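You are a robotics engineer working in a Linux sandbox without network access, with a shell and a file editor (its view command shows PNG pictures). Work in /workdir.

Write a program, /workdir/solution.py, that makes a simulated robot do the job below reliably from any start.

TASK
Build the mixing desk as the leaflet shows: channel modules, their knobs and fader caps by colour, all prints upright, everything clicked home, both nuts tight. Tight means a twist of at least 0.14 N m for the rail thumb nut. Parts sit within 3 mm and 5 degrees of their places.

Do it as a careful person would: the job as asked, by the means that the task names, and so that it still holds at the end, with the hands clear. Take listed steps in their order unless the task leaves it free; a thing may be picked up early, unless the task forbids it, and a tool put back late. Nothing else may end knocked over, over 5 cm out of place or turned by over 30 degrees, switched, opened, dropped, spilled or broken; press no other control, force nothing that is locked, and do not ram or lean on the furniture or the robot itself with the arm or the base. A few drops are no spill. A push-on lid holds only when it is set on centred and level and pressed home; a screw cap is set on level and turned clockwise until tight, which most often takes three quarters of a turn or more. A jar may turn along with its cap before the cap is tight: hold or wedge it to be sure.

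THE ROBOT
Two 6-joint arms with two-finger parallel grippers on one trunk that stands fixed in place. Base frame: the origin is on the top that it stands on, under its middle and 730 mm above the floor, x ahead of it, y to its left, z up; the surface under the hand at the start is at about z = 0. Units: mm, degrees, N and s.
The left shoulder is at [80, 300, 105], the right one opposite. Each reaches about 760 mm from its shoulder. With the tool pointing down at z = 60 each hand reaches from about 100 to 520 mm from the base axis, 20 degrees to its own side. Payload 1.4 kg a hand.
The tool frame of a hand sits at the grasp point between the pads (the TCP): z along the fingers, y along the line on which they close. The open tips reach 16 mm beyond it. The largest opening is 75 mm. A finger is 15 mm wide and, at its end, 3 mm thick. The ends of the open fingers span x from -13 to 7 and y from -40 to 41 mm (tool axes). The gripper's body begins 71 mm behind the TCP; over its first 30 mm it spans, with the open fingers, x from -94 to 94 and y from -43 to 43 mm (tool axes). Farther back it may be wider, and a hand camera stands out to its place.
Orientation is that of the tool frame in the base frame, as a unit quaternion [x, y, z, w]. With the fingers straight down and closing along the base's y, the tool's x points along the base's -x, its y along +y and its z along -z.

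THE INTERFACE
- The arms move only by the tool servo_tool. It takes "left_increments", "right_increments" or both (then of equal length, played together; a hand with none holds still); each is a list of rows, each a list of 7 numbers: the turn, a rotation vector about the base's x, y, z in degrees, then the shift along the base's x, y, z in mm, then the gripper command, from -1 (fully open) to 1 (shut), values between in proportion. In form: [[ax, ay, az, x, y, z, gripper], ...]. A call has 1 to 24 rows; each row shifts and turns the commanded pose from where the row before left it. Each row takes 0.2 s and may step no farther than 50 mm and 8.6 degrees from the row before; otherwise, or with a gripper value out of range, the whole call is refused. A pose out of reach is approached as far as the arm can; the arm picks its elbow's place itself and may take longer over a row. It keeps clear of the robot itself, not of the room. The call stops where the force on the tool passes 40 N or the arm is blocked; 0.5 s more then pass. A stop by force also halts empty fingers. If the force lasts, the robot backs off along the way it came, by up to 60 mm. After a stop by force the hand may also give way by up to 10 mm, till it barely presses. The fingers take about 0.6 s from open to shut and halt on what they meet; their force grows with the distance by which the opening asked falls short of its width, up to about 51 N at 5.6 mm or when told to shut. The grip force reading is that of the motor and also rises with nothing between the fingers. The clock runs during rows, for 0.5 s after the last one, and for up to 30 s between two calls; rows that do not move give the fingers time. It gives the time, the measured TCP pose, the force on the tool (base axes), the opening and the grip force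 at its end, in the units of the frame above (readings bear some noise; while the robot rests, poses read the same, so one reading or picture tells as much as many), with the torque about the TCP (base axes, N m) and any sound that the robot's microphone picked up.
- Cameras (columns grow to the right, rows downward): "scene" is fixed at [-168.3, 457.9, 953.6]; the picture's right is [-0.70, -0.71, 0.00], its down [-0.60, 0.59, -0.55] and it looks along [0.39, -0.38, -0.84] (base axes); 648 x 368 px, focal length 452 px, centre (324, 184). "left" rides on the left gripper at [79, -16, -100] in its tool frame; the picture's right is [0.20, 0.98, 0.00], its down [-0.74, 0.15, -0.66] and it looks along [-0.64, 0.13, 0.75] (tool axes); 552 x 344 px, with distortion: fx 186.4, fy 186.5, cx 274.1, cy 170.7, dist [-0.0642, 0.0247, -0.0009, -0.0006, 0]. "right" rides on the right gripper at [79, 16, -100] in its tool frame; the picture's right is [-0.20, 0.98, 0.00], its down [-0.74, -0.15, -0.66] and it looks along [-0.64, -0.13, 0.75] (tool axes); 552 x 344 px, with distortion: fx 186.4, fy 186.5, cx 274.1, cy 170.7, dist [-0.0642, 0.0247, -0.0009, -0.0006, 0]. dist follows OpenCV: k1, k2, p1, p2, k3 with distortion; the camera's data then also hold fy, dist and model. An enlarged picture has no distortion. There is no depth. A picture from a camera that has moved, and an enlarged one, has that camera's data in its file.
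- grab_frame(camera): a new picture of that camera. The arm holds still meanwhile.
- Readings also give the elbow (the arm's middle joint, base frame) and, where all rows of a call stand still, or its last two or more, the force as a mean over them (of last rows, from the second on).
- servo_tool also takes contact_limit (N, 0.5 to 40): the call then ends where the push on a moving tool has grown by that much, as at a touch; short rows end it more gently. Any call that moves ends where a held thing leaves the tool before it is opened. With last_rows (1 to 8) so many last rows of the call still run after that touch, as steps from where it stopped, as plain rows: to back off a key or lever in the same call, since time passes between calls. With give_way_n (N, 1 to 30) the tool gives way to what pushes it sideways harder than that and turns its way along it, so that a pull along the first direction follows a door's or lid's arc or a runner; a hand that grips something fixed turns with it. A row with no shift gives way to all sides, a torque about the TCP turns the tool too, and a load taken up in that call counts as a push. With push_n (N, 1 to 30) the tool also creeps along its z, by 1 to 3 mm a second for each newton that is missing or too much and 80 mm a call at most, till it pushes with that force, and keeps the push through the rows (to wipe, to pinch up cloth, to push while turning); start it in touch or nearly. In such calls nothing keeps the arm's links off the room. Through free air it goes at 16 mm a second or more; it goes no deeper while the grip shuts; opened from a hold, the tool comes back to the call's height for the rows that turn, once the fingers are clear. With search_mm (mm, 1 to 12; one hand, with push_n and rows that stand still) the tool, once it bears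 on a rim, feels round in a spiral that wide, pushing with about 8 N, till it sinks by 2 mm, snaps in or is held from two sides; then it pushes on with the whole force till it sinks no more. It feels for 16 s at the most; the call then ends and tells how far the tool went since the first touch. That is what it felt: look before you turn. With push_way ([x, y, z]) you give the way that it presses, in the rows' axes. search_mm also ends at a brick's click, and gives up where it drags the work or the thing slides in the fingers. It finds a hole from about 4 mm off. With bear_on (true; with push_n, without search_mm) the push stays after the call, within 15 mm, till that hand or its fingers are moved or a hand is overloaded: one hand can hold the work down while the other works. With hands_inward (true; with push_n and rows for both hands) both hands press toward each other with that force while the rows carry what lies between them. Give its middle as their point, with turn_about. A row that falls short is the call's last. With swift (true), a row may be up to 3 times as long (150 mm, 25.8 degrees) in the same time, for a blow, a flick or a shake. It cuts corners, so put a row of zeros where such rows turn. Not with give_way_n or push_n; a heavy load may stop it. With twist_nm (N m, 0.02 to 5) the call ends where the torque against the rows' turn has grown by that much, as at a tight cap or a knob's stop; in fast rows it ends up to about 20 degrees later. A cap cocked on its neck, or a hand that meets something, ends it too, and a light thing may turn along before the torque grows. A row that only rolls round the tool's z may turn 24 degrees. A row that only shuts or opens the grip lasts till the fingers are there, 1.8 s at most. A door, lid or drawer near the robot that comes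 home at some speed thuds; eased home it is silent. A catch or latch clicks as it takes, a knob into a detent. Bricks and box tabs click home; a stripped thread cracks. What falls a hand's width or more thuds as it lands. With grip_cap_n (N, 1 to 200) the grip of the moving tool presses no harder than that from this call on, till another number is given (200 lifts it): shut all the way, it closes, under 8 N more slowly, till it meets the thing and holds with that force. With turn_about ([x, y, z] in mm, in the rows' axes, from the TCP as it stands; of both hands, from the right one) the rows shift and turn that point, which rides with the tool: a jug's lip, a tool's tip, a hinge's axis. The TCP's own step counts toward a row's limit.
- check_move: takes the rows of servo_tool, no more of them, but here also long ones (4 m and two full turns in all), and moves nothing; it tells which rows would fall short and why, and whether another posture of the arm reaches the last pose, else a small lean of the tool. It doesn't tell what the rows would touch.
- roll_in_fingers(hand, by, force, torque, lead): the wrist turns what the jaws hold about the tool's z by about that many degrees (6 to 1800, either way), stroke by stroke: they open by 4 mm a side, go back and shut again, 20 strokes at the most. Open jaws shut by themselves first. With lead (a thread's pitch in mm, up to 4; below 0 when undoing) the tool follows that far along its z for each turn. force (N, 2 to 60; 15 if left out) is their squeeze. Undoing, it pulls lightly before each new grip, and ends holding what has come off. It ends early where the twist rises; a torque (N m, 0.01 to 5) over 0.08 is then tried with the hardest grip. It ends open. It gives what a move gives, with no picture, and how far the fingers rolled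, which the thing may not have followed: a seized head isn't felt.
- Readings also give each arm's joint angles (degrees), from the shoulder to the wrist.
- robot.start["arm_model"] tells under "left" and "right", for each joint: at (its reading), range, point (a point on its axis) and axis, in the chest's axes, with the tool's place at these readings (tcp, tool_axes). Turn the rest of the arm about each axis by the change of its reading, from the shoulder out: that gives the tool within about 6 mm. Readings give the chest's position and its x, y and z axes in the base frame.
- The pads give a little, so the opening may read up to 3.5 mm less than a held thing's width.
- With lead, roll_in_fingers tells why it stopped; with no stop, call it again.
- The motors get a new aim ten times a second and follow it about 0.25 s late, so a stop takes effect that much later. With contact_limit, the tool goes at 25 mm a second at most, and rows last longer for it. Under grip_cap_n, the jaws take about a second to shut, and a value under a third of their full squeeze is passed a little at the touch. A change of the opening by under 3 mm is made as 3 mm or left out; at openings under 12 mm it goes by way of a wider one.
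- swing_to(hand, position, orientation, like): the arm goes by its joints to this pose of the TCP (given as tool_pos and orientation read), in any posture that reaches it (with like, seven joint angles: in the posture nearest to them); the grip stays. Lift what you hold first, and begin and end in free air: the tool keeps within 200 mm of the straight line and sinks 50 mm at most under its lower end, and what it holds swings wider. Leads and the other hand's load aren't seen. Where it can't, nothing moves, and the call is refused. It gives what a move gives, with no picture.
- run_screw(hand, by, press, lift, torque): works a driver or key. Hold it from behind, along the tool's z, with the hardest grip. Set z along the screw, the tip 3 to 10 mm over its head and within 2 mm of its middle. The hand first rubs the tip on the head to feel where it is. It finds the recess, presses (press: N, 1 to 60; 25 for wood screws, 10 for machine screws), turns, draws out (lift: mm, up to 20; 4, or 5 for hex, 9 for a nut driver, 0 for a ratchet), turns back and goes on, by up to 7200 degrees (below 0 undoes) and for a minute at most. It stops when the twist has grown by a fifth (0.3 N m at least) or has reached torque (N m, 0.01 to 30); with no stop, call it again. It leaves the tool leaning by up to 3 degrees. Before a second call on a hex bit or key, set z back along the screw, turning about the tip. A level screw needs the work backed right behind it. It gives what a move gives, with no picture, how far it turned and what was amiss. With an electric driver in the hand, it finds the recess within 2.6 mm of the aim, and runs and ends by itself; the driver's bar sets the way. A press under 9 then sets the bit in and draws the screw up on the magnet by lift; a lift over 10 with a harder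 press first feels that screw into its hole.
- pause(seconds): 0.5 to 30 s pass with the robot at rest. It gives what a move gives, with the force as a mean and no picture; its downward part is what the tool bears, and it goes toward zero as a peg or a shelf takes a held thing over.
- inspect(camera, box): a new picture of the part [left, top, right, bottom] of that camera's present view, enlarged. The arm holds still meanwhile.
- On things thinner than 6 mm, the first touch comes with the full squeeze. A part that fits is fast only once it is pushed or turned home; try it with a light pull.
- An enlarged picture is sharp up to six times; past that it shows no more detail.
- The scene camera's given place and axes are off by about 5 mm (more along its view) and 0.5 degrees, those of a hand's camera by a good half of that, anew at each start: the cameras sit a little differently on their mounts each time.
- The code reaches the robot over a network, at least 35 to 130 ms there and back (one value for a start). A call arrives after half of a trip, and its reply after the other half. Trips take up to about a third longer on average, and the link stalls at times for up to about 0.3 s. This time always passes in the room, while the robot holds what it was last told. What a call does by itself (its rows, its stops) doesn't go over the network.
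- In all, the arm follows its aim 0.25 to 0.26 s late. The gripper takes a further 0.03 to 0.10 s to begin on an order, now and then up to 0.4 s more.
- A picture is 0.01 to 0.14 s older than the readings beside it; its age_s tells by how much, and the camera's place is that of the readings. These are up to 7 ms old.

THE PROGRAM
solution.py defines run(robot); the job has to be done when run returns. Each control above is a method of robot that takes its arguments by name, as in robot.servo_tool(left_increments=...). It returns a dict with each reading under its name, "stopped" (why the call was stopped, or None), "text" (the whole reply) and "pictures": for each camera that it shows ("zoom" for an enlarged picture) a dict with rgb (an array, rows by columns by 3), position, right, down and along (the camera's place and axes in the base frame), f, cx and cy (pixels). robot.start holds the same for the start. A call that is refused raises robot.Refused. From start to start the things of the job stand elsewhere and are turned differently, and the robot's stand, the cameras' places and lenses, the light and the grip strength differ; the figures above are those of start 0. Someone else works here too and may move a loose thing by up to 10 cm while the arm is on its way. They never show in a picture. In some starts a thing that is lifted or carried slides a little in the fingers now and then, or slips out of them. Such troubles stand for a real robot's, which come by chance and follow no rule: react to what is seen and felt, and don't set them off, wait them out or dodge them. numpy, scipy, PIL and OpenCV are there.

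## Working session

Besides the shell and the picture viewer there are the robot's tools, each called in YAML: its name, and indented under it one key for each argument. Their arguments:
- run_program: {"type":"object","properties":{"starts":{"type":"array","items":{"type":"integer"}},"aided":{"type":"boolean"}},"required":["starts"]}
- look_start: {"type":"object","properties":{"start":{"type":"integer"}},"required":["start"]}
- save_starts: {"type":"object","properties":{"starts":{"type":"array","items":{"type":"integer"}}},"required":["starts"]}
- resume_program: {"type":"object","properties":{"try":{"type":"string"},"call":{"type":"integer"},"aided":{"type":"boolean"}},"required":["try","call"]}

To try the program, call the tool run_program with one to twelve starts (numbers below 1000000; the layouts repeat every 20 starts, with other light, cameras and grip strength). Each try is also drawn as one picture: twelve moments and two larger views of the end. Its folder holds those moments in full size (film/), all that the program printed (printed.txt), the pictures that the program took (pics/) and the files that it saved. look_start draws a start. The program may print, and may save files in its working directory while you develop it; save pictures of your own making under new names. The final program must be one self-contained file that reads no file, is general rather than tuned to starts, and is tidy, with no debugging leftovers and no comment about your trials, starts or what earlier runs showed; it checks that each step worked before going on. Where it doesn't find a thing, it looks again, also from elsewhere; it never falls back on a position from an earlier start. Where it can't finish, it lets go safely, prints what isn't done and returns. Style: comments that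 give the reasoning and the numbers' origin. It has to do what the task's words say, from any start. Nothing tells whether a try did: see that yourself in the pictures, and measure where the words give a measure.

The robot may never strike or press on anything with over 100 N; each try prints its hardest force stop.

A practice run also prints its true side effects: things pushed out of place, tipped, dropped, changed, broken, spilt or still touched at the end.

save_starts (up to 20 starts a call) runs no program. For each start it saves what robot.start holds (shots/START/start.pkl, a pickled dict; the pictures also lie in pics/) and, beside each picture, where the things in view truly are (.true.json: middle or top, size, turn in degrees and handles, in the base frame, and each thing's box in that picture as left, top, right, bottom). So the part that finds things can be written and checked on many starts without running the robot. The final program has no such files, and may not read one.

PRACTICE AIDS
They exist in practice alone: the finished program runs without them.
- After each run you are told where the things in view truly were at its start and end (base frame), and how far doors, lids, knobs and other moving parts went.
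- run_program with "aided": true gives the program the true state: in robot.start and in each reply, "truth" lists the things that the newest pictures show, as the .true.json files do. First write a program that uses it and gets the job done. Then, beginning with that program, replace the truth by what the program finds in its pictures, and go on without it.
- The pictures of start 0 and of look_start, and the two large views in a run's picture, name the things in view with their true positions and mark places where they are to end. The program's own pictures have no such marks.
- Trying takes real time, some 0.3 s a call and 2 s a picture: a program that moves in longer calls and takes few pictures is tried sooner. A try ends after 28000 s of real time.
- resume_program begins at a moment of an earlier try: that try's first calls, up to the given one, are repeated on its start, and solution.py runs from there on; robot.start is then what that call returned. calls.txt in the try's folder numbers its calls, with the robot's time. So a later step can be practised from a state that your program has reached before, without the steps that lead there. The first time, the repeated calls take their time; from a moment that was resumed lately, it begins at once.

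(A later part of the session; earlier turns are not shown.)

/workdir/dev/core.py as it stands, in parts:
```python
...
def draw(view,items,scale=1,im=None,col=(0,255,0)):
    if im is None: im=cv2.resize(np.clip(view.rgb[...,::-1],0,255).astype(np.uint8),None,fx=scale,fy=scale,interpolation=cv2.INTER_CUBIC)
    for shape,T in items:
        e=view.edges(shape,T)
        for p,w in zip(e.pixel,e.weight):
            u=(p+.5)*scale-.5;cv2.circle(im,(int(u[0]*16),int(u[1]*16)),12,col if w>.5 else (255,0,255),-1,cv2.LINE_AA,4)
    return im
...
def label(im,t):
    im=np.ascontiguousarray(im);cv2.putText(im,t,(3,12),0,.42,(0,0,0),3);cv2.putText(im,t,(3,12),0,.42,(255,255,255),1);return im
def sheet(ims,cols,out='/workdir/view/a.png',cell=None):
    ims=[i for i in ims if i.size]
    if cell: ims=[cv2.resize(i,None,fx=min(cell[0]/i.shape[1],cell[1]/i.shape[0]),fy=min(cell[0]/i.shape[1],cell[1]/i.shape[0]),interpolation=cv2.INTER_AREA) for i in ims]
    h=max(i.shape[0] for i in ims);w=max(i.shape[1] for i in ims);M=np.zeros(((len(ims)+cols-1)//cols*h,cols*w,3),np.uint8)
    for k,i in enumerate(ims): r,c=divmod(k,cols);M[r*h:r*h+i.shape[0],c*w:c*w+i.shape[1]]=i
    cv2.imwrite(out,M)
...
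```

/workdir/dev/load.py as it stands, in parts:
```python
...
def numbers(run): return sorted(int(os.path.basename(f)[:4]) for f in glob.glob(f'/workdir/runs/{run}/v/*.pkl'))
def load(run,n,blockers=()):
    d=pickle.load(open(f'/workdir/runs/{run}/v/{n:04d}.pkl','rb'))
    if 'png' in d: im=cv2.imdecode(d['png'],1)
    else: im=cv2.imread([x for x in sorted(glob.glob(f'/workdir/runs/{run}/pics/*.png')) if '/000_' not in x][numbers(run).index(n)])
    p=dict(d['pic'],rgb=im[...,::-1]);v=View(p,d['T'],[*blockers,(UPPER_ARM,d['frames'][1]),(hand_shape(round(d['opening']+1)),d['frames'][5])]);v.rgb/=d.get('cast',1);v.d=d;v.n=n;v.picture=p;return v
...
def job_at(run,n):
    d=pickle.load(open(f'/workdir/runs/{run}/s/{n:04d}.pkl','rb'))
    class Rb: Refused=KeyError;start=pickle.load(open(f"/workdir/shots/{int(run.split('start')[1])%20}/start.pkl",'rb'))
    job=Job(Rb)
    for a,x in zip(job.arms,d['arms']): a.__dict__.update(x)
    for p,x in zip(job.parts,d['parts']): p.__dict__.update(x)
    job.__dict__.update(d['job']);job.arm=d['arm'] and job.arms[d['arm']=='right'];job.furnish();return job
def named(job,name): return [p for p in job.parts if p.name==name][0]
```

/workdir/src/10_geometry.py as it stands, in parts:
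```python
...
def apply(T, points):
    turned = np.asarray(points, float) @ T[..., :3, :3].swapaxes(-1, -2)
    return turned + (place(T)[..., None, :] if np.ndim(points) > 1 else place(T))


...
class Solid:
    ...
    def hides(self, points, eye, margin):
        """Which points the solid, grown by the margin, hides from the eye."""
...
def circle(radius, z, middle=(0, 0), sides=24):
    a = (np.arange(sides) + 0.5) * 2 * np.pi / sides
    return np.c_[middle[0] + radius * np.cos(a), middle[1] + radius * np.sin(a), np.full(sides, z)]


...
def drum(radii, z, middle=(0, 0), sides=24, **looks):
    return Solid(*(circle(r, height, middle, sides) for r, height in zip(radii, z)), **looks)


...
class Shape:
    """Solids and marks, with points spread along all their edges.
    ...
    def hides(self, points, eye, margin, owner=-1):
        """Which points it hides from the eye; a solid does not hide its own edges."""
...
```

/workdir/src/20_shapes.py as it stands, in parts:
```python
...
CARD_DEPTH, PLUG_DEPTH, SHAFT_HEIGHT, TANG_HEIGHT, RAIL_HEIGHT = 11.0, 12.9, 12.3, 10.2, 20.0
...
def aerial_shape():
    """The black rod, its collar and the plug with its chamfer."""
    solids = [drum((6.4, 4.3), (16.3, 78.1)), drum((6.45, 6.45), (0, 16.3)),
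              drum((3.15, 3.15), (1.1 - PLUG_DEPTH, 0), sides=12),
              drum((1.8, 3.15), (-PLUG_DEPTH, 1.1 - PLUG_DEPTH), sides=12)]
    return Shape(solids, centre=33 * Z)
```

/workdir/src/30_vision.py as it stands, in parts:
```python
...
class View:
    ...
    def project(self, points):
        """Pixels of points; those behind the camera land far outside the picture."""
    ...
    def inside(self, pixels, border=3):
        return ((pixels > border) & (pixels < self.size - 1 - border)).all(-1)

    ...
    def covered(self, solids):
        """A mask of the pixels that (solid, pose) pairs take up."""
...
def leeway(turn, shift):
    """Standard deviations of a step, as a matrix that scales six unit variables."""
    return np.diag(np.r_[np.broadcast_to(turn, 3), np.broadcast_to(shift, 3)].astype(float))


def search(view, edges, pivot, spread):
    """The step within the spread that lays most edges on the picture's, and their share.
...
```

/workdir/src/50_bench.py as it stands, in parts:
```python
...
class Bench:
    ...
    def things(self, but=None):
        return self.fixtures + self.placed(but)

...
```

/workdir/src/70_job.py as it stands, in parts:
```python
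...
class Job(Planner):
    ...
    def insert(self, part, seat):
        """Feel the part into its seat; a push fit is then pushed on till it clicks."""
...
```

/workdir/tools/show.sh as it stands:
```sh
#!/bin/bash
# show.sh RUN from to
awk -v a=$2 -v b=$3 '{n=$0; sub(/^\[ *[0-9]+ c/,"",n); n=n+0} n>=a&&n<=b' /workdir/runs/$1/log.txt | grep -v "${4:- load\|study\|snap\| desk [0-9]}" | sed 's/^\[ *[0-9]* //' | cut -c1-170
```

```bash
cd /workdir; G=' desk [0-9]\|snap '; tools/show.sh 030_start122 600 690 "$G" | head -40; echo; tools/show.sh 030_start137 590 790 "$G" | head -70
```

```text
c603]   on desk left nut 0.86 [ 1.1  0.2 -0.5] tilt 0.9
c603] HOME left nut True
c604] snapshot 604 red knob
c604] choose red knob right cost 15.9 lean 20 w 17.0 hold [ 0.  11.3  4. ] 110
c608] study red knob 608 True [-184.  -224.7  -40.8] tilt 89.4 ev [90. 34.]
c617]   load 617 f881 0.65 115 [-0.5  4.5  1.6 -1.1  0.2 -2.1] | 0.77 115 [-0.6  4.7  2.4  0.2  0.3 -3.8] 16.3
c617]   SLID red knob [-0.6  4.7  2.4  0.2  0.3 -3.8] up [ 0.3 -0.1 -0.9]
c617] PUT red knob lean 16 at [-171.8 -535.   -38.2] tilt 90.0
c622]   touch False -0.7:2 -1.3:4 -1.6:6 side [-1.2 -0.3] F [3. 1.]
c628] snapshot 628 red knob
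c628] SURVEY 1 red knob [-185.3 -535.2  -34. ]
c631] study red knob 631 True [-182.5 -534.1  -35.9] tilt 87.5 ev [46. 23.]
c631] choose red knob right cost 7.3 lean 38 w 17.0 hold [ 2.9 10.7 17.5] 50
c634] study red knob 634 True [-182.7 -534.6  -39.3] tilt 92.7 ev [84. 33.]
c638] STOPPED stopped in row 2 (right hand): the force on the tool passed its limit at 41 N (the readings are from after the stop); the commanded pose is now the measured
c638] PRINT red knob: stopped in row 2 (right hand): the force on the tool passed its limit at 41 N (the readings are from after the stop); the commanded pose is now the 
c643] CHECK desk [0. 0. 0. 0. 0. 0.]
c644] snapshot 644 red knob
c644] SURVEY 1 red knob [-182.7 -534.6  -39.3]
c647] study red knob 647 True [-181.9 -534.8  -33.5] tilt 89.5 ev [61. 15.]
c647] choose red knob right cost 7.5 lean 40 w 17.0 hold [ 0.  11.1 17.5] 50
c649] study red knob 649 True [-183.5 -535.1  -39. ] tilt 93.0 ev [98. 39.]
c653] STOPPED stopped in row 2 (right hand): the force on the tool passed its limit at 42 N (the readings are from after the stop); the commanded pose is now the measured
c653] PRINT red knob: stopped in row 2 (right hand): the force on the tool passed its limit at 42 N (the readings are from after the stop); the commanded pose is now the 
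c658] CHECK desk [0. 0. 0. 0. 0. 0.]
c659] snapshot 659 red knob
c659] SURVEY 1 red knob [-183.5 -535.1  -39. ]
c662] study red knob 662 True [-183.1 -535.6  -38.8] tilt 92.2 ev [50. 31.]
c665] study red knob 665 True [-182.5 -534.7  -36.3] tilt 88.0 ev [111.  41.]
c665] choose red knob right cost 7.8 lean 38 w 17.0 hold [ 2.9 10.7 17.5] 50
c668] study red knob 668 True [-184.7 -535.7  -36. ] tilt 87.9 ev [159.  56.]
c674]   load 674 f878 0.79 69 [ 0.  -0.5 -0.   0.9  0.4  0.2] | 0.78 69  16.0
c674] SEAT red knob lean 49 q [57. 21. 96. 33. 40. 51.]
c677]   load 677 f306 0.92 69 [-0.1  0.2  0.1 -0.5 -0.1  0.9] | 0.92 69  16.0
c677]   at [-1.1  0.4 23.2] tilt [0.2 0. ]  F [-2. -1.  0.] 
c679]   load 679 f306 0.92 69 [-0.1  0.2  0.1 -0.4 -0.   0.8] | 0.93 69  16.0
c679]   at [ 0.3  0.3 16.1] tilt [ 0.4 -0.1]  F [ 0. -0.  1.] 
c681]   touch False -0.8:9 side [ 0.5 -0.4] F [-3.  1.]
c683] heard: snap
c683]   press True -8.7:4 -11.8:10 side [-5.   0.5] F [3. 1.]

c591]   touch False -2.3:0 -4.4:0 -7.9:1 -9.4:6 -9.6:6 -9.8:7 side [ 0.2 -1. ] F [1. 0.]
c593]   press False -0.9:8 -1.9:14 side [-0.  -2.7] F [-1.  3.]
c594]   load 594 f305 0.71 121 [ 0.2 -0.   0.   0.3 -0.1 -0.5] | 0.75 121  16.2
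c594]   at [ 0.2 -0.4  0.1] tilt [0.4 0.1]  F [-1.  3. 14.] 
c595] heard: snap
c595]   press True -1.2:16 side [ 0.  -0.3] F [-2.  2.]
c599] HOME blue knob click
c600] snapshot 600 red fader cap
c600] choose red fader cap left cost 6.5 lean 18 w 15.6 hold [-5.1  3.9 16. ] 40
c604] study red fader cap 604 False [-184.8  240.8  -35.4] tilt 28.5 ev [76. 46. 50. 48.]
c604] PRINT red fader cap: it is no longer where it was
c608] CHECK desk [0. 0. 0. 0. 0. 0.]
c609] snapshot 609 red fader cap
c609] SURVEY 1 red fader cap [-184.8  240.8  -35.4]
c624] study red fader cap 624 True [-187.4  239.2  -37.1] tilt 25.6 ev [48. 30. 32. 31.]
c626] study red fader cap 626 True [-186.2  240.2  -37.5] tilt 25.6 ev [114.  70.  77.  73.]
c626] choose red fader cap left cost 5.7 lean 19 w 15.6 hold [-9.8 -0.1 23.3] 45
c628] study red fader cap 628 False [-186.2  240.2  -37.5] tilt 25.6 ev [114.  70.  77.  73.]
c628] PRINT red fader cap: it is no longer where it was
c632] CHECK desk [0. 0. 0. 0. 0. 0.]
c633] snapshot 633 red fader cap
c633] SURVEY 1 red fader cap [-186.2  240.2  -37.5]
c670] study red fader cap 670 True [-184.8  242.3  -39.9] tilt 90.8 ev [33. 37. 33. 37.]
c672] study red fader cap 672 False [-184.8  242.3  -39.9] tilt 90.8 ev [33. 37. 33. 37.]
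c679] study red fader cap 679 True [-187.8  239.6  -37.3] tilt 24.7 ev [52. 29. 32. 32.]
c681] study red fader cap 681 True [-186.   240.   -37.7] tilt 25.2 ev [117.  69.  77.  73.]
c683] study red fader cap 683 True [-187.1  241.1  -36.5] tilt 25.5 ev [178. 105. 116. 110.]
c685] study green fader cap 685 True [-111.3  257.9  -29.9] tilt 1.3 ev [128.  81.  75.  81.]
c685] choose red fader cap left cost 4.5 lean 20 w 15.6 hold [-5.3  1.8 21.4] 44
c687] study red fader cap 687 False [-187.1  241.1  -36.5] tilt 25.5 ev [178. 105. 116. 110.]
c687] PRINT red fader cap: it is no longer where it was
c691] CHECK desk [0. 0. 0. 0. 0. 0.]
c692] snapshot 692 red fader cap
c692] SURVEY 1 red fader cap [-187.1  241.1  -36.5]
c697] study red fader cap 697 True [-186.   241.4  -34.1] tilt 27.1 ev [71. 59. 51. 59.]
c699] study red fader cap 699 False [-186.   241.4  -34.1] tilt 27.1 ev [71. 59. 51. 59.]
c701] study green fader cap 701 True [-111.6  259.3  -30. ] tilt 0.2 ev [196. 120. 117. 118.]
c701] SURVEY 1 red fader cap [-186.   241.4  -34.1]
c704] study red fader cap 704 True [-186.   240.8  -35.9] tilt 26.8 ev [73. 53. 51. 53.]
c704] choose red fader cap left cost 5.1 lean 23 w 15.6 hold [-10.8  -0.4  20.5] 50
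c706] study red fader cap 706 False [-186.   240.8  -35.9] tilt 26.8 ev [73. 53. 51. 53.]
c706] PRINT red fader cap: it is no longer where it was
c710] CHECK desk [0. 0. 0. 0. 0. 0.]
c711] snapshot 711 red fader cap
c711] SURVEY 1 red fader cap [-186.   240.8  -35.9]
c723] study red fader cap 723 True [-187.8  241.3  -39.5] tilt 24.5 ev [69. 44. 43. 41.]
c725] study red fader cap 725 True [-186.2  240.1  -37.9] tilt 25.2 ev [134.  85.  88.  81.]
c727] study green fader cap 727 True [-111.4  257.7  -30. ] tilt 1.3 ev [262. 150. 155. 150.]
c727] choose red fader cap left cost 5.1 lean 22 w 15.6 hold [10.5 -2.9 19.9] 45
c729] study red fader cap 729 True [-188.5  241.6  -36.7] tilt 25.1 ev [160. 107. 113. 102.]
c733] STOPPED stopped in row 2 (left hand): the force on the tool passed its limit at 43 N (the readings are from after the stop); the commanded pose is now the measured 
c733] PRINT red fader cap: stopped in row 2 (left hand): the force on the tool passed its limit at 43 N (the readings are from after the stop); the commanded pose is now 
c737] CHECK desk [0. 0. 0. 0. 0. 0.]
c738] snapshot 738 red fader cap
c738] SURVEY 1 red fader cap [-188.5  241.6  -36.7]
c741] study red fader cap 741 True [-187.8  240.9  -38.4] tilt 25.5 ev [71. 41. 50. 43.]
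c743] study red fader cap 743 True [-186.5  240.4  -37.2] tilt 25.6 ev [137.  80.  93.  83.]
c745] study green fader cap 745 True [-110.6  258.5  -30. ] tilt 1.0 ev [336. 190. 201. 186.]
c745] choose red fader cap left cost 4.3 lean 22 w 15.6 hold [-11.6   2.   20.5] 47
c747] study red fader cap 747 True [-188.8  241.1  -35.9] tilt 25.4 ev [163. 102. 118. 106.]
c753]   load 753 f845 0.00 0 [ 0. -0.  0. -0. -0.  0.] | 0.00 0  15.2
c753] PRINT red fader cap: it is not to be seen between the fingers
c768]   draw_out False 0.5:-1 1.1:-0 5.7:-0 12.2:0 18.2:-0 22.6:-0 29.3:-0 35.4:-0 41.6:-1 47.7:0 53.4:-1 60.4:1 62.7:-1 62.7:0 63.3:-1 side [ 3.6 -0.3] F [0. 1.]
c768] PUT red fader cap lean 38 at [-81.1 490.  -45.4] tilt 8.0
c774]   touch False -2.3:0 -2.8:2 -3.0:2 -3.7:18 side [ 1.1 -0.2] F [-1. -6.]
c783] CHECK desk [0. 0. 0. 0. 0. 0.]
c784] snapshot 784 red fader cap
c784] SURVEY 1 red fader cap [-78.8 489.4 -35.3]
c787] study red fader cap 787 True [-78.1 484.2 -39.4] tilt 1.7 ev [71. 50. 51. 50.]
c789] study red fader cap 789 True [-75.2 486.3 -39.4] tilt 0.8 ev [146.  93. 100.  94.]
```

```bash
cd /workdir/dev; cat tr.py; python tr.py 030_start122 634 639; python tr.py 030_start122 668 673; python tr.py 030_start137 729 734; python - <<'E'
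from load import *
ims=[]
for run,ns in (('030_start122',(631,634,668)),('030_start137',(604,626,628,729,747,753))):
    for n in ns: ims.append(label(draw(load(run,n),[]),str(n)))
sheet(ims,3,cell=(460,287))
E
```

```text
"""tr.py RUN a b : commanded and read moves"""
import sys;sys.path.insert(0,'/workdir/dev')
from load import *
def trail(run):
    f=open(f'/workdir/runs/{run}/trail.pkl','rb');L=[]
    with contextlib.suppress(EOFError):
        while 1: L.append(pickle.load(f))
    return L
if __name__=='__main__':
    prev={}
    for _,n,name,a0,a1,q,F,Tq,op in trail(sys.argv[1]):
        if int(sys.argv[2])<=n<=int(sys.argv[3]) and name in prev:
            P=lambda q:place(chain(q)[5])
            print(n,'cmd',(P(a1)-P(a0)).round(1),'read',(P(q)-P(prev[name])).round(1),'lag',(P(q)-P(a1)).round(1),'dq cmd',(a1-a0).round(1),'q-aim',(q-a1).round(2))
        prev[name]=q
635 cmd [-0.6  0.9 -8.8] read [-0.4  0.2 -9.8] lag [-0.1 -1.  -0.1] dq cmd [-1.6  1.4  3.2 -4.5 -4.4 -2. ] q-aim [ 0.09  0.19 -0.43  0.33  0.29  0.27]
636 cmd [ 20.5   0.8 -25. ] read [ 14.9   0.2 -19.9] lag [-5.7 -1.6  5. ] dq cmd [  3.5   2.2   4.3 -10.1  -1.3   4.5] q-aim [-0.81 -0.57 -1.16  2.3   0.83 -0.95]
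637 cmd [ 4.8  0.6 -4.4] read [ 1.4 -1.1 -4.4] lag [-9.1 -3.3  5. ] dq cmd [ 0.8  0.6  0.6 -1.7 -0.5  1. ] q-aim [-1.13 -0.98 -1.26  2.6   1.79 -0.27]
638 cmd [-10.2  -4.1   8.1] read [-1.1 -0.8  3.1] lag [0. 0. 0.] dq cmd [-1.2 -1.8 -1.2  2.8  2.1 -0. ] q-aim [0. 0. 0. 0. 0. 0.]
639 cmd [0. 0. 0.] read [0.  2.3 0.8] lag [0.  2.3 0.8] dq cmd [0. 0. 0. 0. 0. 0.] q-aim [-0.04  0.11 -0.28  1.2  -0.1  -0.26]
669 cmd [-0.7 -1.4 -1.4] read [-0.4 -2.3 -1.2] lag [ 0.5 -0.7  0.1] dq cmd [-0.1  0.7 -0.6  0.5  0.1  0.5] q-aim [ 0.08  0.11 -0.14 -0.09 -0.05 -0.14]
670 cmd [ 18.4   1.3 -26.6] read [ 18.8   2.7 -26.5] lag [0.9 0.7 0.1] dq cmd [ 3.4  2.1  3.8 -8.4 -0.1  4.4] q-aim [ 0.15 -0.28  0.39 -0.4  -0.05  0.25]
671 cmd [-0.3 -1.2 -0.1] read [-0.4 -0.6  0. ] lag [0.8 1.3 0.2] dq cmd [-0.1  0.3 -0.5  0.3  0.  -0.3] q-aim [ 0.14 -0.56  0.76 -0.65 -0.06  0.6 ]
672 cmd [0. 0. 0.] read [ 0.5 -0.4  0.2] lag [1.3 0.9 0.4] dq cmd [0. 0. 0. 0. 0. 0.] q-aim [ 0.23 -0.53  0.65 -0.67 -0.06  0.59]
673 cmd [ 0.3  0.2 26.1] read [-0.3  0.2 23.8] lag [ 0.7  0.9 -1.9] dq cmd [ 0.1 -3.1 -2.5  5.6 -0.   0.1] q-aim [ 0.12 -0.24  0.81 -0.93 -0.05  0.65]
730 cmd [-2.1  1.2 -0.5] read [-1.1  0.3 -0.5] lag [ 0.5 -0.8 -0.5] dq cmd [ 0.4 -0.6  0.5 -0.2 -0.1  0.7] q-aim [-0.31  0.    0.04 -0.13 -0.   -0.52]
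731 cmd [-13.6   2.1 -29.7] read [-13.9   1.9 -25.2] lag [ 0.2 -1.   4. ] dq cmd [ 1.4  0.7  7.1 -7.7 -0.4  1.4] q-aim [ 0.44 -0.23 -0.7   1.17  0.68  0.5 ]
732 cmd [ 0.2  0.2 -3.7] read [-0.6 -0.8 -0.5] lag [-0.6 -2.   7.3] dq cmd [-0.6  0.2  0.6 -1.1 -0.6 -0.9] q-aim [ 0.24 -0.71 -1.05  2.18  0.88  0.54]
733 cmd [-4.  -2.7  5.8] read [-3.4 -0.7 -1.5] lag [0. 0. 0.] dq cmd [ 0.1 -0.3 -0.5  2.1  0.9  0.6] q-aim [0. 0. 0. 0. 0. 0.]
734 cmd [0. 0. 0.] read [2.6 0.1 0.8] lag [2.6 0.1 0.8] dq cmd [0. 0. 0. 0. 0. 0.] q-aim [-0.08 -0.44 -0.29 -0.07  0.09  0.02]
```

View /workdir/view/a.png

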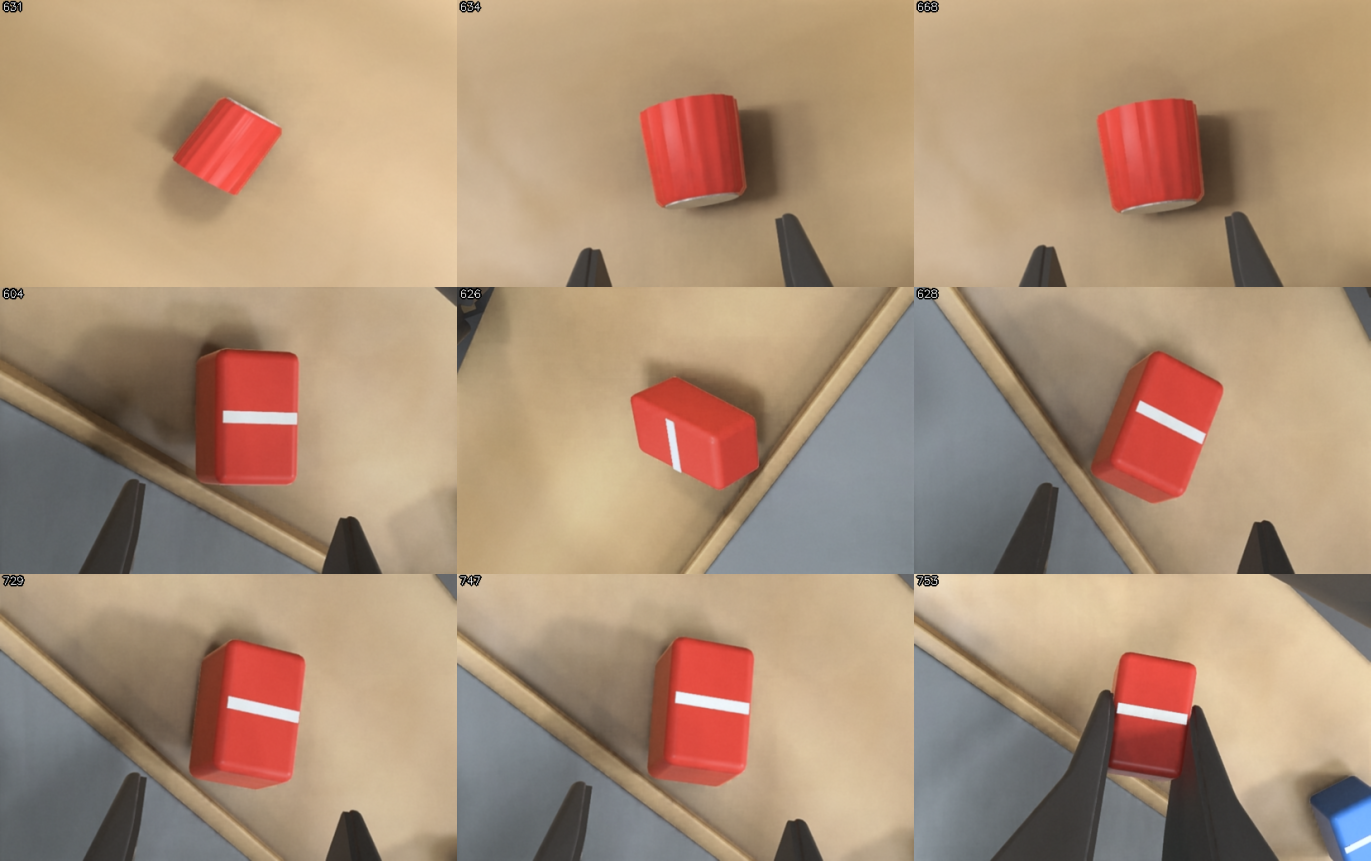

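```bash
cd /workdir/dev; python - <<'E'
from load import *
run='030_start137'
j=job_at(run,600);p=named(j,'red fader cap')
for n in (604,628,687,729,753):
    v=load(run,n,j.things(but=p));pts=apply(p.T,p.skin)
    out=[]
    for k,(s,T) in enumerate(v.blockers):
        h=s.hides(apply(inv(T),pts),apply(inv(T),v.eye),-0.15).mean()
        if h>0: out.append((k,len(v.blockers),round(h,2)))
    print(n,out,'eye in elbow frame',apply(inv(v.d['frames'][1]),v.eye).round(),'q',v.d['q'].round(),'eye in foot',apply(inv(j.fixtures[4][1]),v.eye).round())
E
cd ..; G=' desk [0-9]\|snap\| load'; tools/show.sh 030_start120 745 830 "$G" | head -40; echo;  tools/show.sh 030_start136 525 700 "$G" | head -70
```

```text
604 [(25, 27, np.float64(1.0))] eye in elbow frame [  45.  -66. -211.] q [ -1. -15. 137.  72. -10. -28.] eye in foot [ 48. -67.  63.]
628 [(25, 27, np.float64(0.99))] eye in elbow frame [  50.  -66. -190.] q [ 24. -11. 135.  74.   1. -21.] eye in foot [ 77. -38.  82.]
687 [(25, 27, np.float64(1.0))] eye in elbow frame [  47.  -64. -198.] q [ 14. -10. 136.  73.  -3. -22.] eye in foot [ 68. -49.  73.]
729 [(25, 27, np.float64(0.44))] eye in elbow frame [  56.  -69. -200.] q [  9.  -6. 134.  73.  -6. -26.] eye in foot [ 78. -57.  70.]
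753 [(25, 27, np.float64(1.0)), (26, 27, np.float64(0.16))] eye in elbow frame [  39.  -51. -196.] q [ 14.  -8. 137.  72.  -3. -16.] eye in foot [ 60. -38.  72.]
c747] SEAT yellow knob lean 1 q [-42.  23.  84.  69.   1.  78.]
c749]   at [ 1.5 -1.9 21.6] tilt [-0.1  0.2]  F [ 3. -1.  1.] 
c751]   at [-0.3 -0.4 14.5] tilt [-0.   0.2]  F [-0. -1. -0.] 
c756]   touch False -2.0:-0 -5.6:-1 -8.4:-1 -9.8:7 side [0.8 1.4] F [-0. -2.]
c757]   press False -1.2:11 side [-1.2 -0.5] F [ 1. -1.]
c758]   at [0.1 0.5 0.6] tilt [ 0.1 -0.6]  F [ 1. -1. 11.] 
c760]   press True -0.7:13 -2.1:16 side [-1.4 -0.3] F [0. 1.]
c764] HOME yellow knob click
c765] choose green knob right cost 8.8 lean 37 w 17.0 hold [ 0.  13.  19.1] 50
c770] study green knob 770 True [-183.  -184.2  -41.3] tilt 85.6 ev [73. 33.]
c775] PRINT green knob: the right arm cannot reach
c780] CHECK desk [0. 0. 0. 0. 0. 0.]
c781] SURVEY 1 green knob [-183.  -184.2  -41.3]
c784] study green knob 784 True [-182.2 -187.9  -35.4] tilt 119.9 ev [28. 27.]
c786] study green knob 786 False [-182.2 -187.9  -35.4] tilt 119.9 ev [28. 27.]
c792] study green knob 792 True [-182.  -183.2  -39.6] tilt 92.4 ev [41.  6.]
c794] study green knob 794 True [-184.2 -182.3  -37.9] tilt 86.1 ev [104.  15.]
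c794] choose green knob right cost 7.3 lean 36 w 17.0 hold [ 0.  11.1 17.5] 50
c797] study green knob 797 True [-183.5 -184.4  -37.3] tilt 85.7 ev [152.  31.]
c802] PRINT green knob: the right arm cannot reach
c806] CHECK desk [0. 0. 0. 0. 0. 0.]
c807] SURVEY 1 green knob [-183.5 -184.4  -37.3]
c810] study green knob 810 True [-181.  -184.1  -42.6] tilt 89.0 ev [39. 25.]
c815] study green knob 815 True [-179.4 -185.4  -40.2] tilt 87.5 ev [74. 25.]
c820] study green knob 820 True [-181.1 -184.9  -38.1] tilt 87.2 ev [109.  18.]
c820] choose green knob right cost 7.8 lean 47 w 17.0 hold [ 0.  10.9 21.2] 40
c822] study green knob 822 True [-182.2 -183.3  -39.8] tilt 87.2 ev [165.  29.]
c829] SEAT green knob lean 40 q [ 66.  43.  67.  72.  40. -86.]

c527] study red knob 527 True [-185.  -253.   -36.4] tilt 85.7 ev [107.  26.]
c531] PRINT red knob: it is not between the fingers as it should be
c539] CHECK desk [0. 0. 0. 0. 0. 0.]
c542] study red knob 542 True [-183.8 -251.4  -34.8] tilt 85.3 ev [49. 29.]
c542] choose red knob right cost 15.1 lean 25 w 17.0 hold [ 2.9 10.9  4. ] 110
c544] study red knob 544 True [-185.4 -253.4  -35.5] tilt 88.6 ev [86. 50.]
c550] PUT red knob lean 17 at [-247.9   85.9  -38.2] tilt 90.0
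c554]   touch False -1.4:3 -1.9:5 side [-2.   0.1] F [ 2. -1.]
c560] SURVEY 1 red knob [-253.6   89.6  -36.3]
c563] study red knob 563 True [-251.7   90.4  -39.2] tilt 92.9 ev [50. 23.]
c563] choose red knob left cost 12.5 lean 45 w 17.0 hold [-3.4 12.6 19.1] 50
c566] study red knob 566 True [-252.4   91.2  -39.9] tilt 89.2 ev [113.  36.]
c573] SEAT red knob lean 51 q [ -16.   15.  120.   25.   49. -115.]
c577]   at [ 1.5  0.1 21.3] tilt [0.3 0.2]  F [-1.  0. -0.] 
c580]   at [ 1.7  0.2 15.4] tilt [0.6 0.2]  F [1. 0. 1.] 
c583]   at [ 0.5  0.4 11.9] tilt [0.5 0.2]  F [ 1. -0. -1.] 
c592]   touch False -1.0:3 -1.4:4 -1.7:3 -2.2:6 -2.5:6 -2.7:6 -3.4:6 -4.2:7 side [-0.  -4.1] F [-1.  3.]
c594]   press False -3.1:8 -4.4:14 side [0.5 3.5] F [-1. -0.]
c596]   SLID red knob [ -0.8 -19.7  -2.1  -1.2   0.4   0.4] up [ 0.8  0.  -0.6]
c596]   at [ 0.6 -0.1  7.3] tilt [17.5  2.1]  F [-1. -0. 14.] 
c598]   draw_out False 4.2:1 4.6:1 side [ 0.9 -1.5] F [1. 1.]
c599]   at [0.5 0.9 9.6] tilt [16.4  2.7]  F [1. 1. 1.] 
c599] PRINT red knob: the left arm cannot reach
c604]   draw_out False -0.1:1 0.2:1 1.3:-2 9.6:-0 15.1:0 side [ 1.  -0.6] F [0. 1.]
c604] PUT red knob lean 18 at [-55.  206.8 -28.2] tilt 90.0
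c605] STOPPED stopped in row 23 (left hand): the held thing left the tool; the commanded pose is now the measured one
c611] CHECK desk [0. 0. 0. 0. 0. 0.]
c612] SURVEY 1 red knob [-59.  218.3  21.1]
c615] study red knob 615 True [-54.  216.3 -26.1] tilt 87.8 ev [62. 17.]
c619] study red knob 619 True [-53.5 214.8 -29.6] tilt 88.3 ev [112.  21.]
c619] choose red knob left cost 9.0 lean 38 w 17.0 hold [-3.4 12.6 19.1] 50
c623] study red knob 623 True [-55.2 215.8 -29.3] tilt 92.0 ev [159.  29.]
c629] SEAT red knob lean 48 q [ -17.   15.  118.   28.   47. -114.]
c632]   at [ 2.   0.2 22.6] tilt [ 0.3 -0.1]  F [0. 0. 0.] 
c635]   at [ 0.4  0.5 14.9] tilt [0.5 0.1]  F [-1.  0.  1.] 
c643]   touch False -0.4:4 -0.6:4 -1.5:4 -2.0:5 -2.4:6 -2.9:6 -3.7:7 side [ 0.  -3.5] F [-4.  5.]
c645]   press False -2.6:9 -3.8:15 side [-0.1  2.5] F [1. 1.]
c647]   SLID red knob [ -0.1 -23.1   1.4  -1.8   0.1   0. ] up [ 0.8  0.  -0.6]
c647]   at [ 0.5 -0.2  7.8] tilt [20.5 -1.5]  F [ 1.  1. 15.] 
c649]   draw_out False 4.4:2 4.5:1 side [ 0.9 -1.4] F [-0.  0.]
c650]   at [0.3 0.6 9.7] tilt [19.6 -2. ]  F [-0.  0.  1.] 
c650] PRINT red knob: the left arm cannot reach
c655]   draw_out False -0.1:1 -0.1:0 0.9:-4 11.6:-0 14.8:-1 side [ 1.1 -1.3] F [-1.  0.]
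c655] PUT red knob lean 18 at [-22.9 435.9 -38.2] tilt 90.0
c658]   touch False -0.8:10 side [-0.1 -0.3] F [-1.  1.]
c667] CHECK desk [0. 0. 0. 0. 0. 0.]
c668] SURVEY 1 red knob [-30.8 441.5 -36.8]
c671] study red knob 671 True [-29.3 440.7 -39.1] tilt 92.8 ev [50. 22.]
c673] study red knob 673 True [-28.2 439.7 -39.1] tilt 92.5 ev [86. 41.]
c673] choose red knob left cost 8.7 lean 43 w 17.0 hold [-2.9 10.7 17.5] 50
c675] study red knob 675 True [-30.  440.4 -38.3] tilt 89.6 ev [153.  60.]
c680] SEAT red knob lean 51 q [ -17.   16.  119.   26.   49. -115.]
c683]   at [ 3.   0.1 23.1] tilt [ 0.4 -0.2]  F [-0.  1. -0.] 
c686]   at [ 0.3  0.7 14.6] tilt [0.4 0.1]  F [-1. -0.  0.] 
c693]   touch False -2.8:1 -6.2:1 -7.8:2 -8.1:3 -8.4:6 -8.8:7 side [-1.  -0.6] F [-1.  7.]
c694]   press False -2.3:11 side [0.4 1.9] F [-1.  0.]
c695]   at [ 0.6 -0.2  2. ] tilt [-1.4  0.5]  F [-1.  0. 11.] 
c696]   press True -2.0:13 side [0.2 1.4] F [-0. -0.]
c700] HOME red knob click
```

```bash
cd /workdir; python - <<'E'
import re,glob,collections
for f in sorted(glob.glob('runs/030_*/log.txt')+glob.glob('runs/028_*/log.txt')):
    prev='';part=None;out=collections.defaultdict(list)
    for l in open(f):
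        m=re.match(r'\[\s*\d+ c(\d+)\]\s+(\w+)(.*)',l)
        if not m: continue
        n,k,r=m.groups()
        if k=='SEAT': part=r.split('lean')[0].strip()
        if k=='at':
            F=[float(x) for x in re.search(r'F \[(.*?)\]',r).group(1).split()]
            z=float(re.search(r'\[(.*?)\]',r).group(1).split()[2])
            if prev not in('press','touch') and (F[2]>5.5 or (F[0]**2+F[1]**2)**.5>7): out[part].append(f'c{n}:z{z}:{F}')
        if k in('at','press','touch','draw_out','SEAT'): prev=k
    for p,v in out.items(): print(f[5:17],p,len(v),' '.join(v[:3]).replace('.0,',',').replace('.0]',']'))
E
cd dev; python - <<'E'
from load import *
# wide views in which the upper arm shows
ims=[]
for run in ('030_start137','030_start139','030_start132'):
    for n in numbers(run):
        d=pickle.load(open(f'/workdir/runs/{run}/v/{n:04d}.pkl','rb'))
        if d['pic']['f']>200: continue
        v=load(run,n);F=d['frames'][1]
        ax=apply(F,np.outer(np.linspace(-260,0,27),Z))
        if v.inside(v.project(ax)).mean()>.45 and len(ims)<6:
            im=draw(v,[])
            for s,c in ((UPPER_ARM,(0,0,255)),(Shape([drum((35,35),(-300,40),sides=12)],pitch=400),(0,255,0))):
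                m=v.covered((x,F) for x in s.solids);cs,_=cv2.findContours(m,0,2);cv2.drawContours(im,cs,-1,c,1)
            ims.append(label(im,f'{run} {n}'))
print(len(ims));sheet(ims,3,cell=(460,287))
E
```

```text
030_start120 aerial 8 c1167:z24.5:[-0, 0, 8] c1169:z24.5:[-3, -4, 8] c1171:z24.5:[-3, -3, 10]
030_start136 aerial 7 c1106:z23.0:[-0, 0, 10] c1108:z23.0:[-1, -1, 14] c1110:z22.7:[-4, -2, 17]
030_start139 aerial 2 c1182:z19.5:[-1, 3, 6] c1185:z13.3:[-3, 1, 8]
1
```

View /workdir/view/a.png

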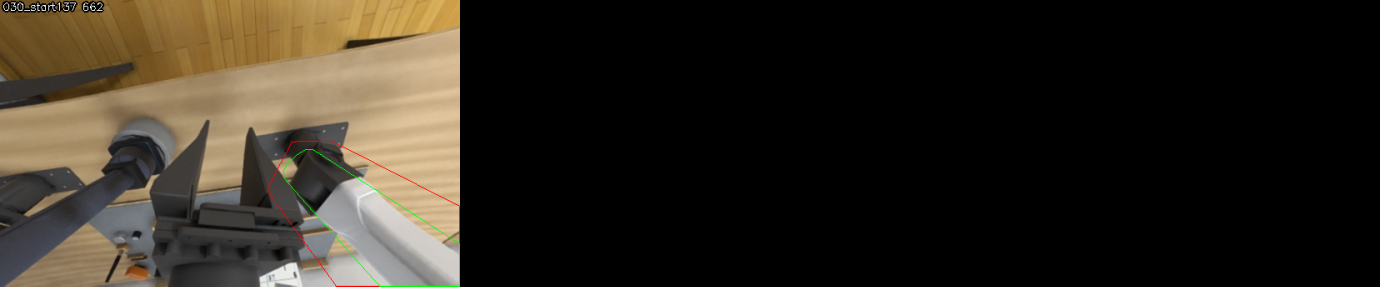

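```bash
cd /workdir/dev; grep -n "def aerial_shape" -A8 ../src/20_shapes.py; sed -n 14,30p ../src/20_shapes.py; cat > /tmp/ax.py <<'E'
import sys;sys.path.insert(0,'/workdir/dev')
from load import *
def loads(run):
    L={};f=open(f'/workdir/runs/{run}/loads.pkl','rb')
    while True:
        try: r=pickle.load(f);L[r[1]]=r
        except EOFError: return L
A=aerial_shape()
B=Shape([drum((6.4,4.3),(16.3,78.1)),drum((6.45,6.45),(0,16.3)),drum((3.15,3.15),(1.1-PLUG_DEPTH,0),sides=12,seen=2),drum((1.8,3.15),(-PLUG_DEPTH,1.1-PLUG_DEPTH),sides=12,seen=2)],[Mark(circle(4.2,78.1),seen=3)],centre=33*Z)
for run,ns in (('030_start136',(1102,1104)),('030_start120',(1162,1164,1237,1240)),('030_start122',(1033,1036))):
    L=loads(run)
    for n in ns:
        if n not in L: continue
        v=load(run,n);T=L[n][5]@L[n][3]
        for S in (A,B):
            print(run[-3:],n,' '.join(f'{dz}:{fit([(S,T@at(0,0,dz))],v,leeway(1,1)).score:.2f}' for dz in range(-18,7,3)))
E
OMP_NUM_THREADS=1 python /tmp/ax.py
```

```text
154:def aerial_shape():
155-    """The black rod, its collar and the plug with its chamfer."""
156-    solids = [drum((6.4, 4.3), (16.3, 78.1)), drum((6.45, 6.45), (0, 16.3)),
157-              drum((3.15, 3.15), (1.1 - PLUG_DEPTH, 0), sides=12),
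158-              drum((1.8, 3.15), (-PLUG_DEPTH, 1.1 - PLUG_DEPTH), sides=12)]
159-    return Shape(solids, centre=33 * Z)
PAINTS = {"red": hue_of(200, 45, 45), "yellow": hue_of(235, 200, 40),
          "green": hue_of(50, 160, 80), "blue": hue_of(45, 95, 200)}
WOOD, ORANGE = hue_of(215, 170, 115), hue_of(230, 120, 30)

BOARD, TABLE = -38.0, -48.0
SLOT_PITCH = 52.0
SLOTS = {colour: (-36.0, 113.0 - SLOT_PITCH * i) for i, colour in enumerate(PAINTS)}
STUDS, STUD_HEIGHT = ((36.8, 87.1), (36.8, -16.9)), 40.3
BATTERY_SLOT, METER_SLOT, AERIAL_SOCKET = (84.9, 31.1), (70.9, -104.0), (85.0, 119.0)
BATTERY_SEAT = (85.5, 31.8)
MASTER_SHAFT, PHONES_SHAFT = (-61.2, -106.8), (3.6, -106.8)
MODULE_HEIGHT, TAB_HEIGHT, GAIN_X, FADER_X = 19.7, 7.6, 34.2, -27.7
CARD_DEPTH, PLUG_DEPTH, SHAFT_HEIGHT, TANG_HEIGHT, RAIL_HEIGHT = 11.0, 12.9, 12.3, 10.2, 20.0
KNOB_GAP, CAP_GAP = 1.5, 1.0
AERIAL_BLOCK, BLOCK_TOP, RACK_TOP = (24.5, -319.4), BOARD + 17, BOARD + 13


136 1102 -18:0.77 -15:0.91 -12:0.91 -9:0.69 -6:0.60 -3:0.59 0:0.67 3:0.63 6:0.58
136 1102 -18:0.83 -15:0.84 -12:0.84 -9:0.69 -6:0.52 -3:0.59 0:0.60 3:0.57 6:0.50
136 1104 -18:0.75 -15:0.89 -12:0.75 -9:0.67 -6:0.69 -3:0.66 0:0.74 3:0.65 6:0.65
136 1104 -18:0.73 -15:0.82 -12:0.65 -9:0.59 -6:0.62 -3:0.61 0:0.69 3:0.62 6:0.64
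120 1162 -18:0.69 -15:0.71 -12:0.77 -9:0.60 -6:0.54 -3:0.57 0:0.55 3:0.57 6:0.45
120 1162 -18:0.73 -15:0.75 -12:0.79 -9:0.55 -6:0.52 -3:0.56 0:0.46 3:0.48 6:0.36
120 1164 -18:0.60 -15:0.64 -12:0.65 -9:0.65 -6:0.61 -3:0.63 0:0.64 3:0.64 6:0.53
120 1164 -18:0.58 -15:0.63 -12:0.62 -9:0.62 -6:0.53 -3:0.57 0:0.59 3:0.48 6:0.49
120 1237 -18:0.58 -15:0.58 -12:0.63 -9:0.68 -6:0.71 -3:0.74 0:0.81 3:0.83 6:0.75
120 1237 -18:0.58 -15:0.58 -12:0.59 -9:0.79 -6:0.81 -3:0.82 0:0.82 3:0.82 6:0.69
120 1240 -18:0.72 -15:0.75 -12:0.80 -9:0.77 -6:0.83 -3:0.80 0:0.75 3:0.74 6:0.70
120 1240 -18:0.66 -15:0.76 -12:0.81 -9:0.83 -6:0.85 -3:0.85 0:0.83 3:0.81 6:0.75
122 1033 -18:0.75 -15:0.82 -12:0.87 -9:0.90 -6:0.90 -3:0.90 0:0.71 3:0.71 6:0.66
122 1033 -18:0.66 -15:0.83 -12:0.88 -9:0.90 -6:0.91 -3:0.90 0:0.89 3:0.60 6:0.61
122 1036 -18:0.69 -15:0.70 -12:0.73 -9:0.73 -6:0.78 -3:0.80 0:0.78 3:0.74 6:0.75
122 1036 -18:0.67 -15:0.71 -12:0.78 -9:0.82 -6:0.83 -3:0.83 0:0.82 3:0.74 6:0.73
```

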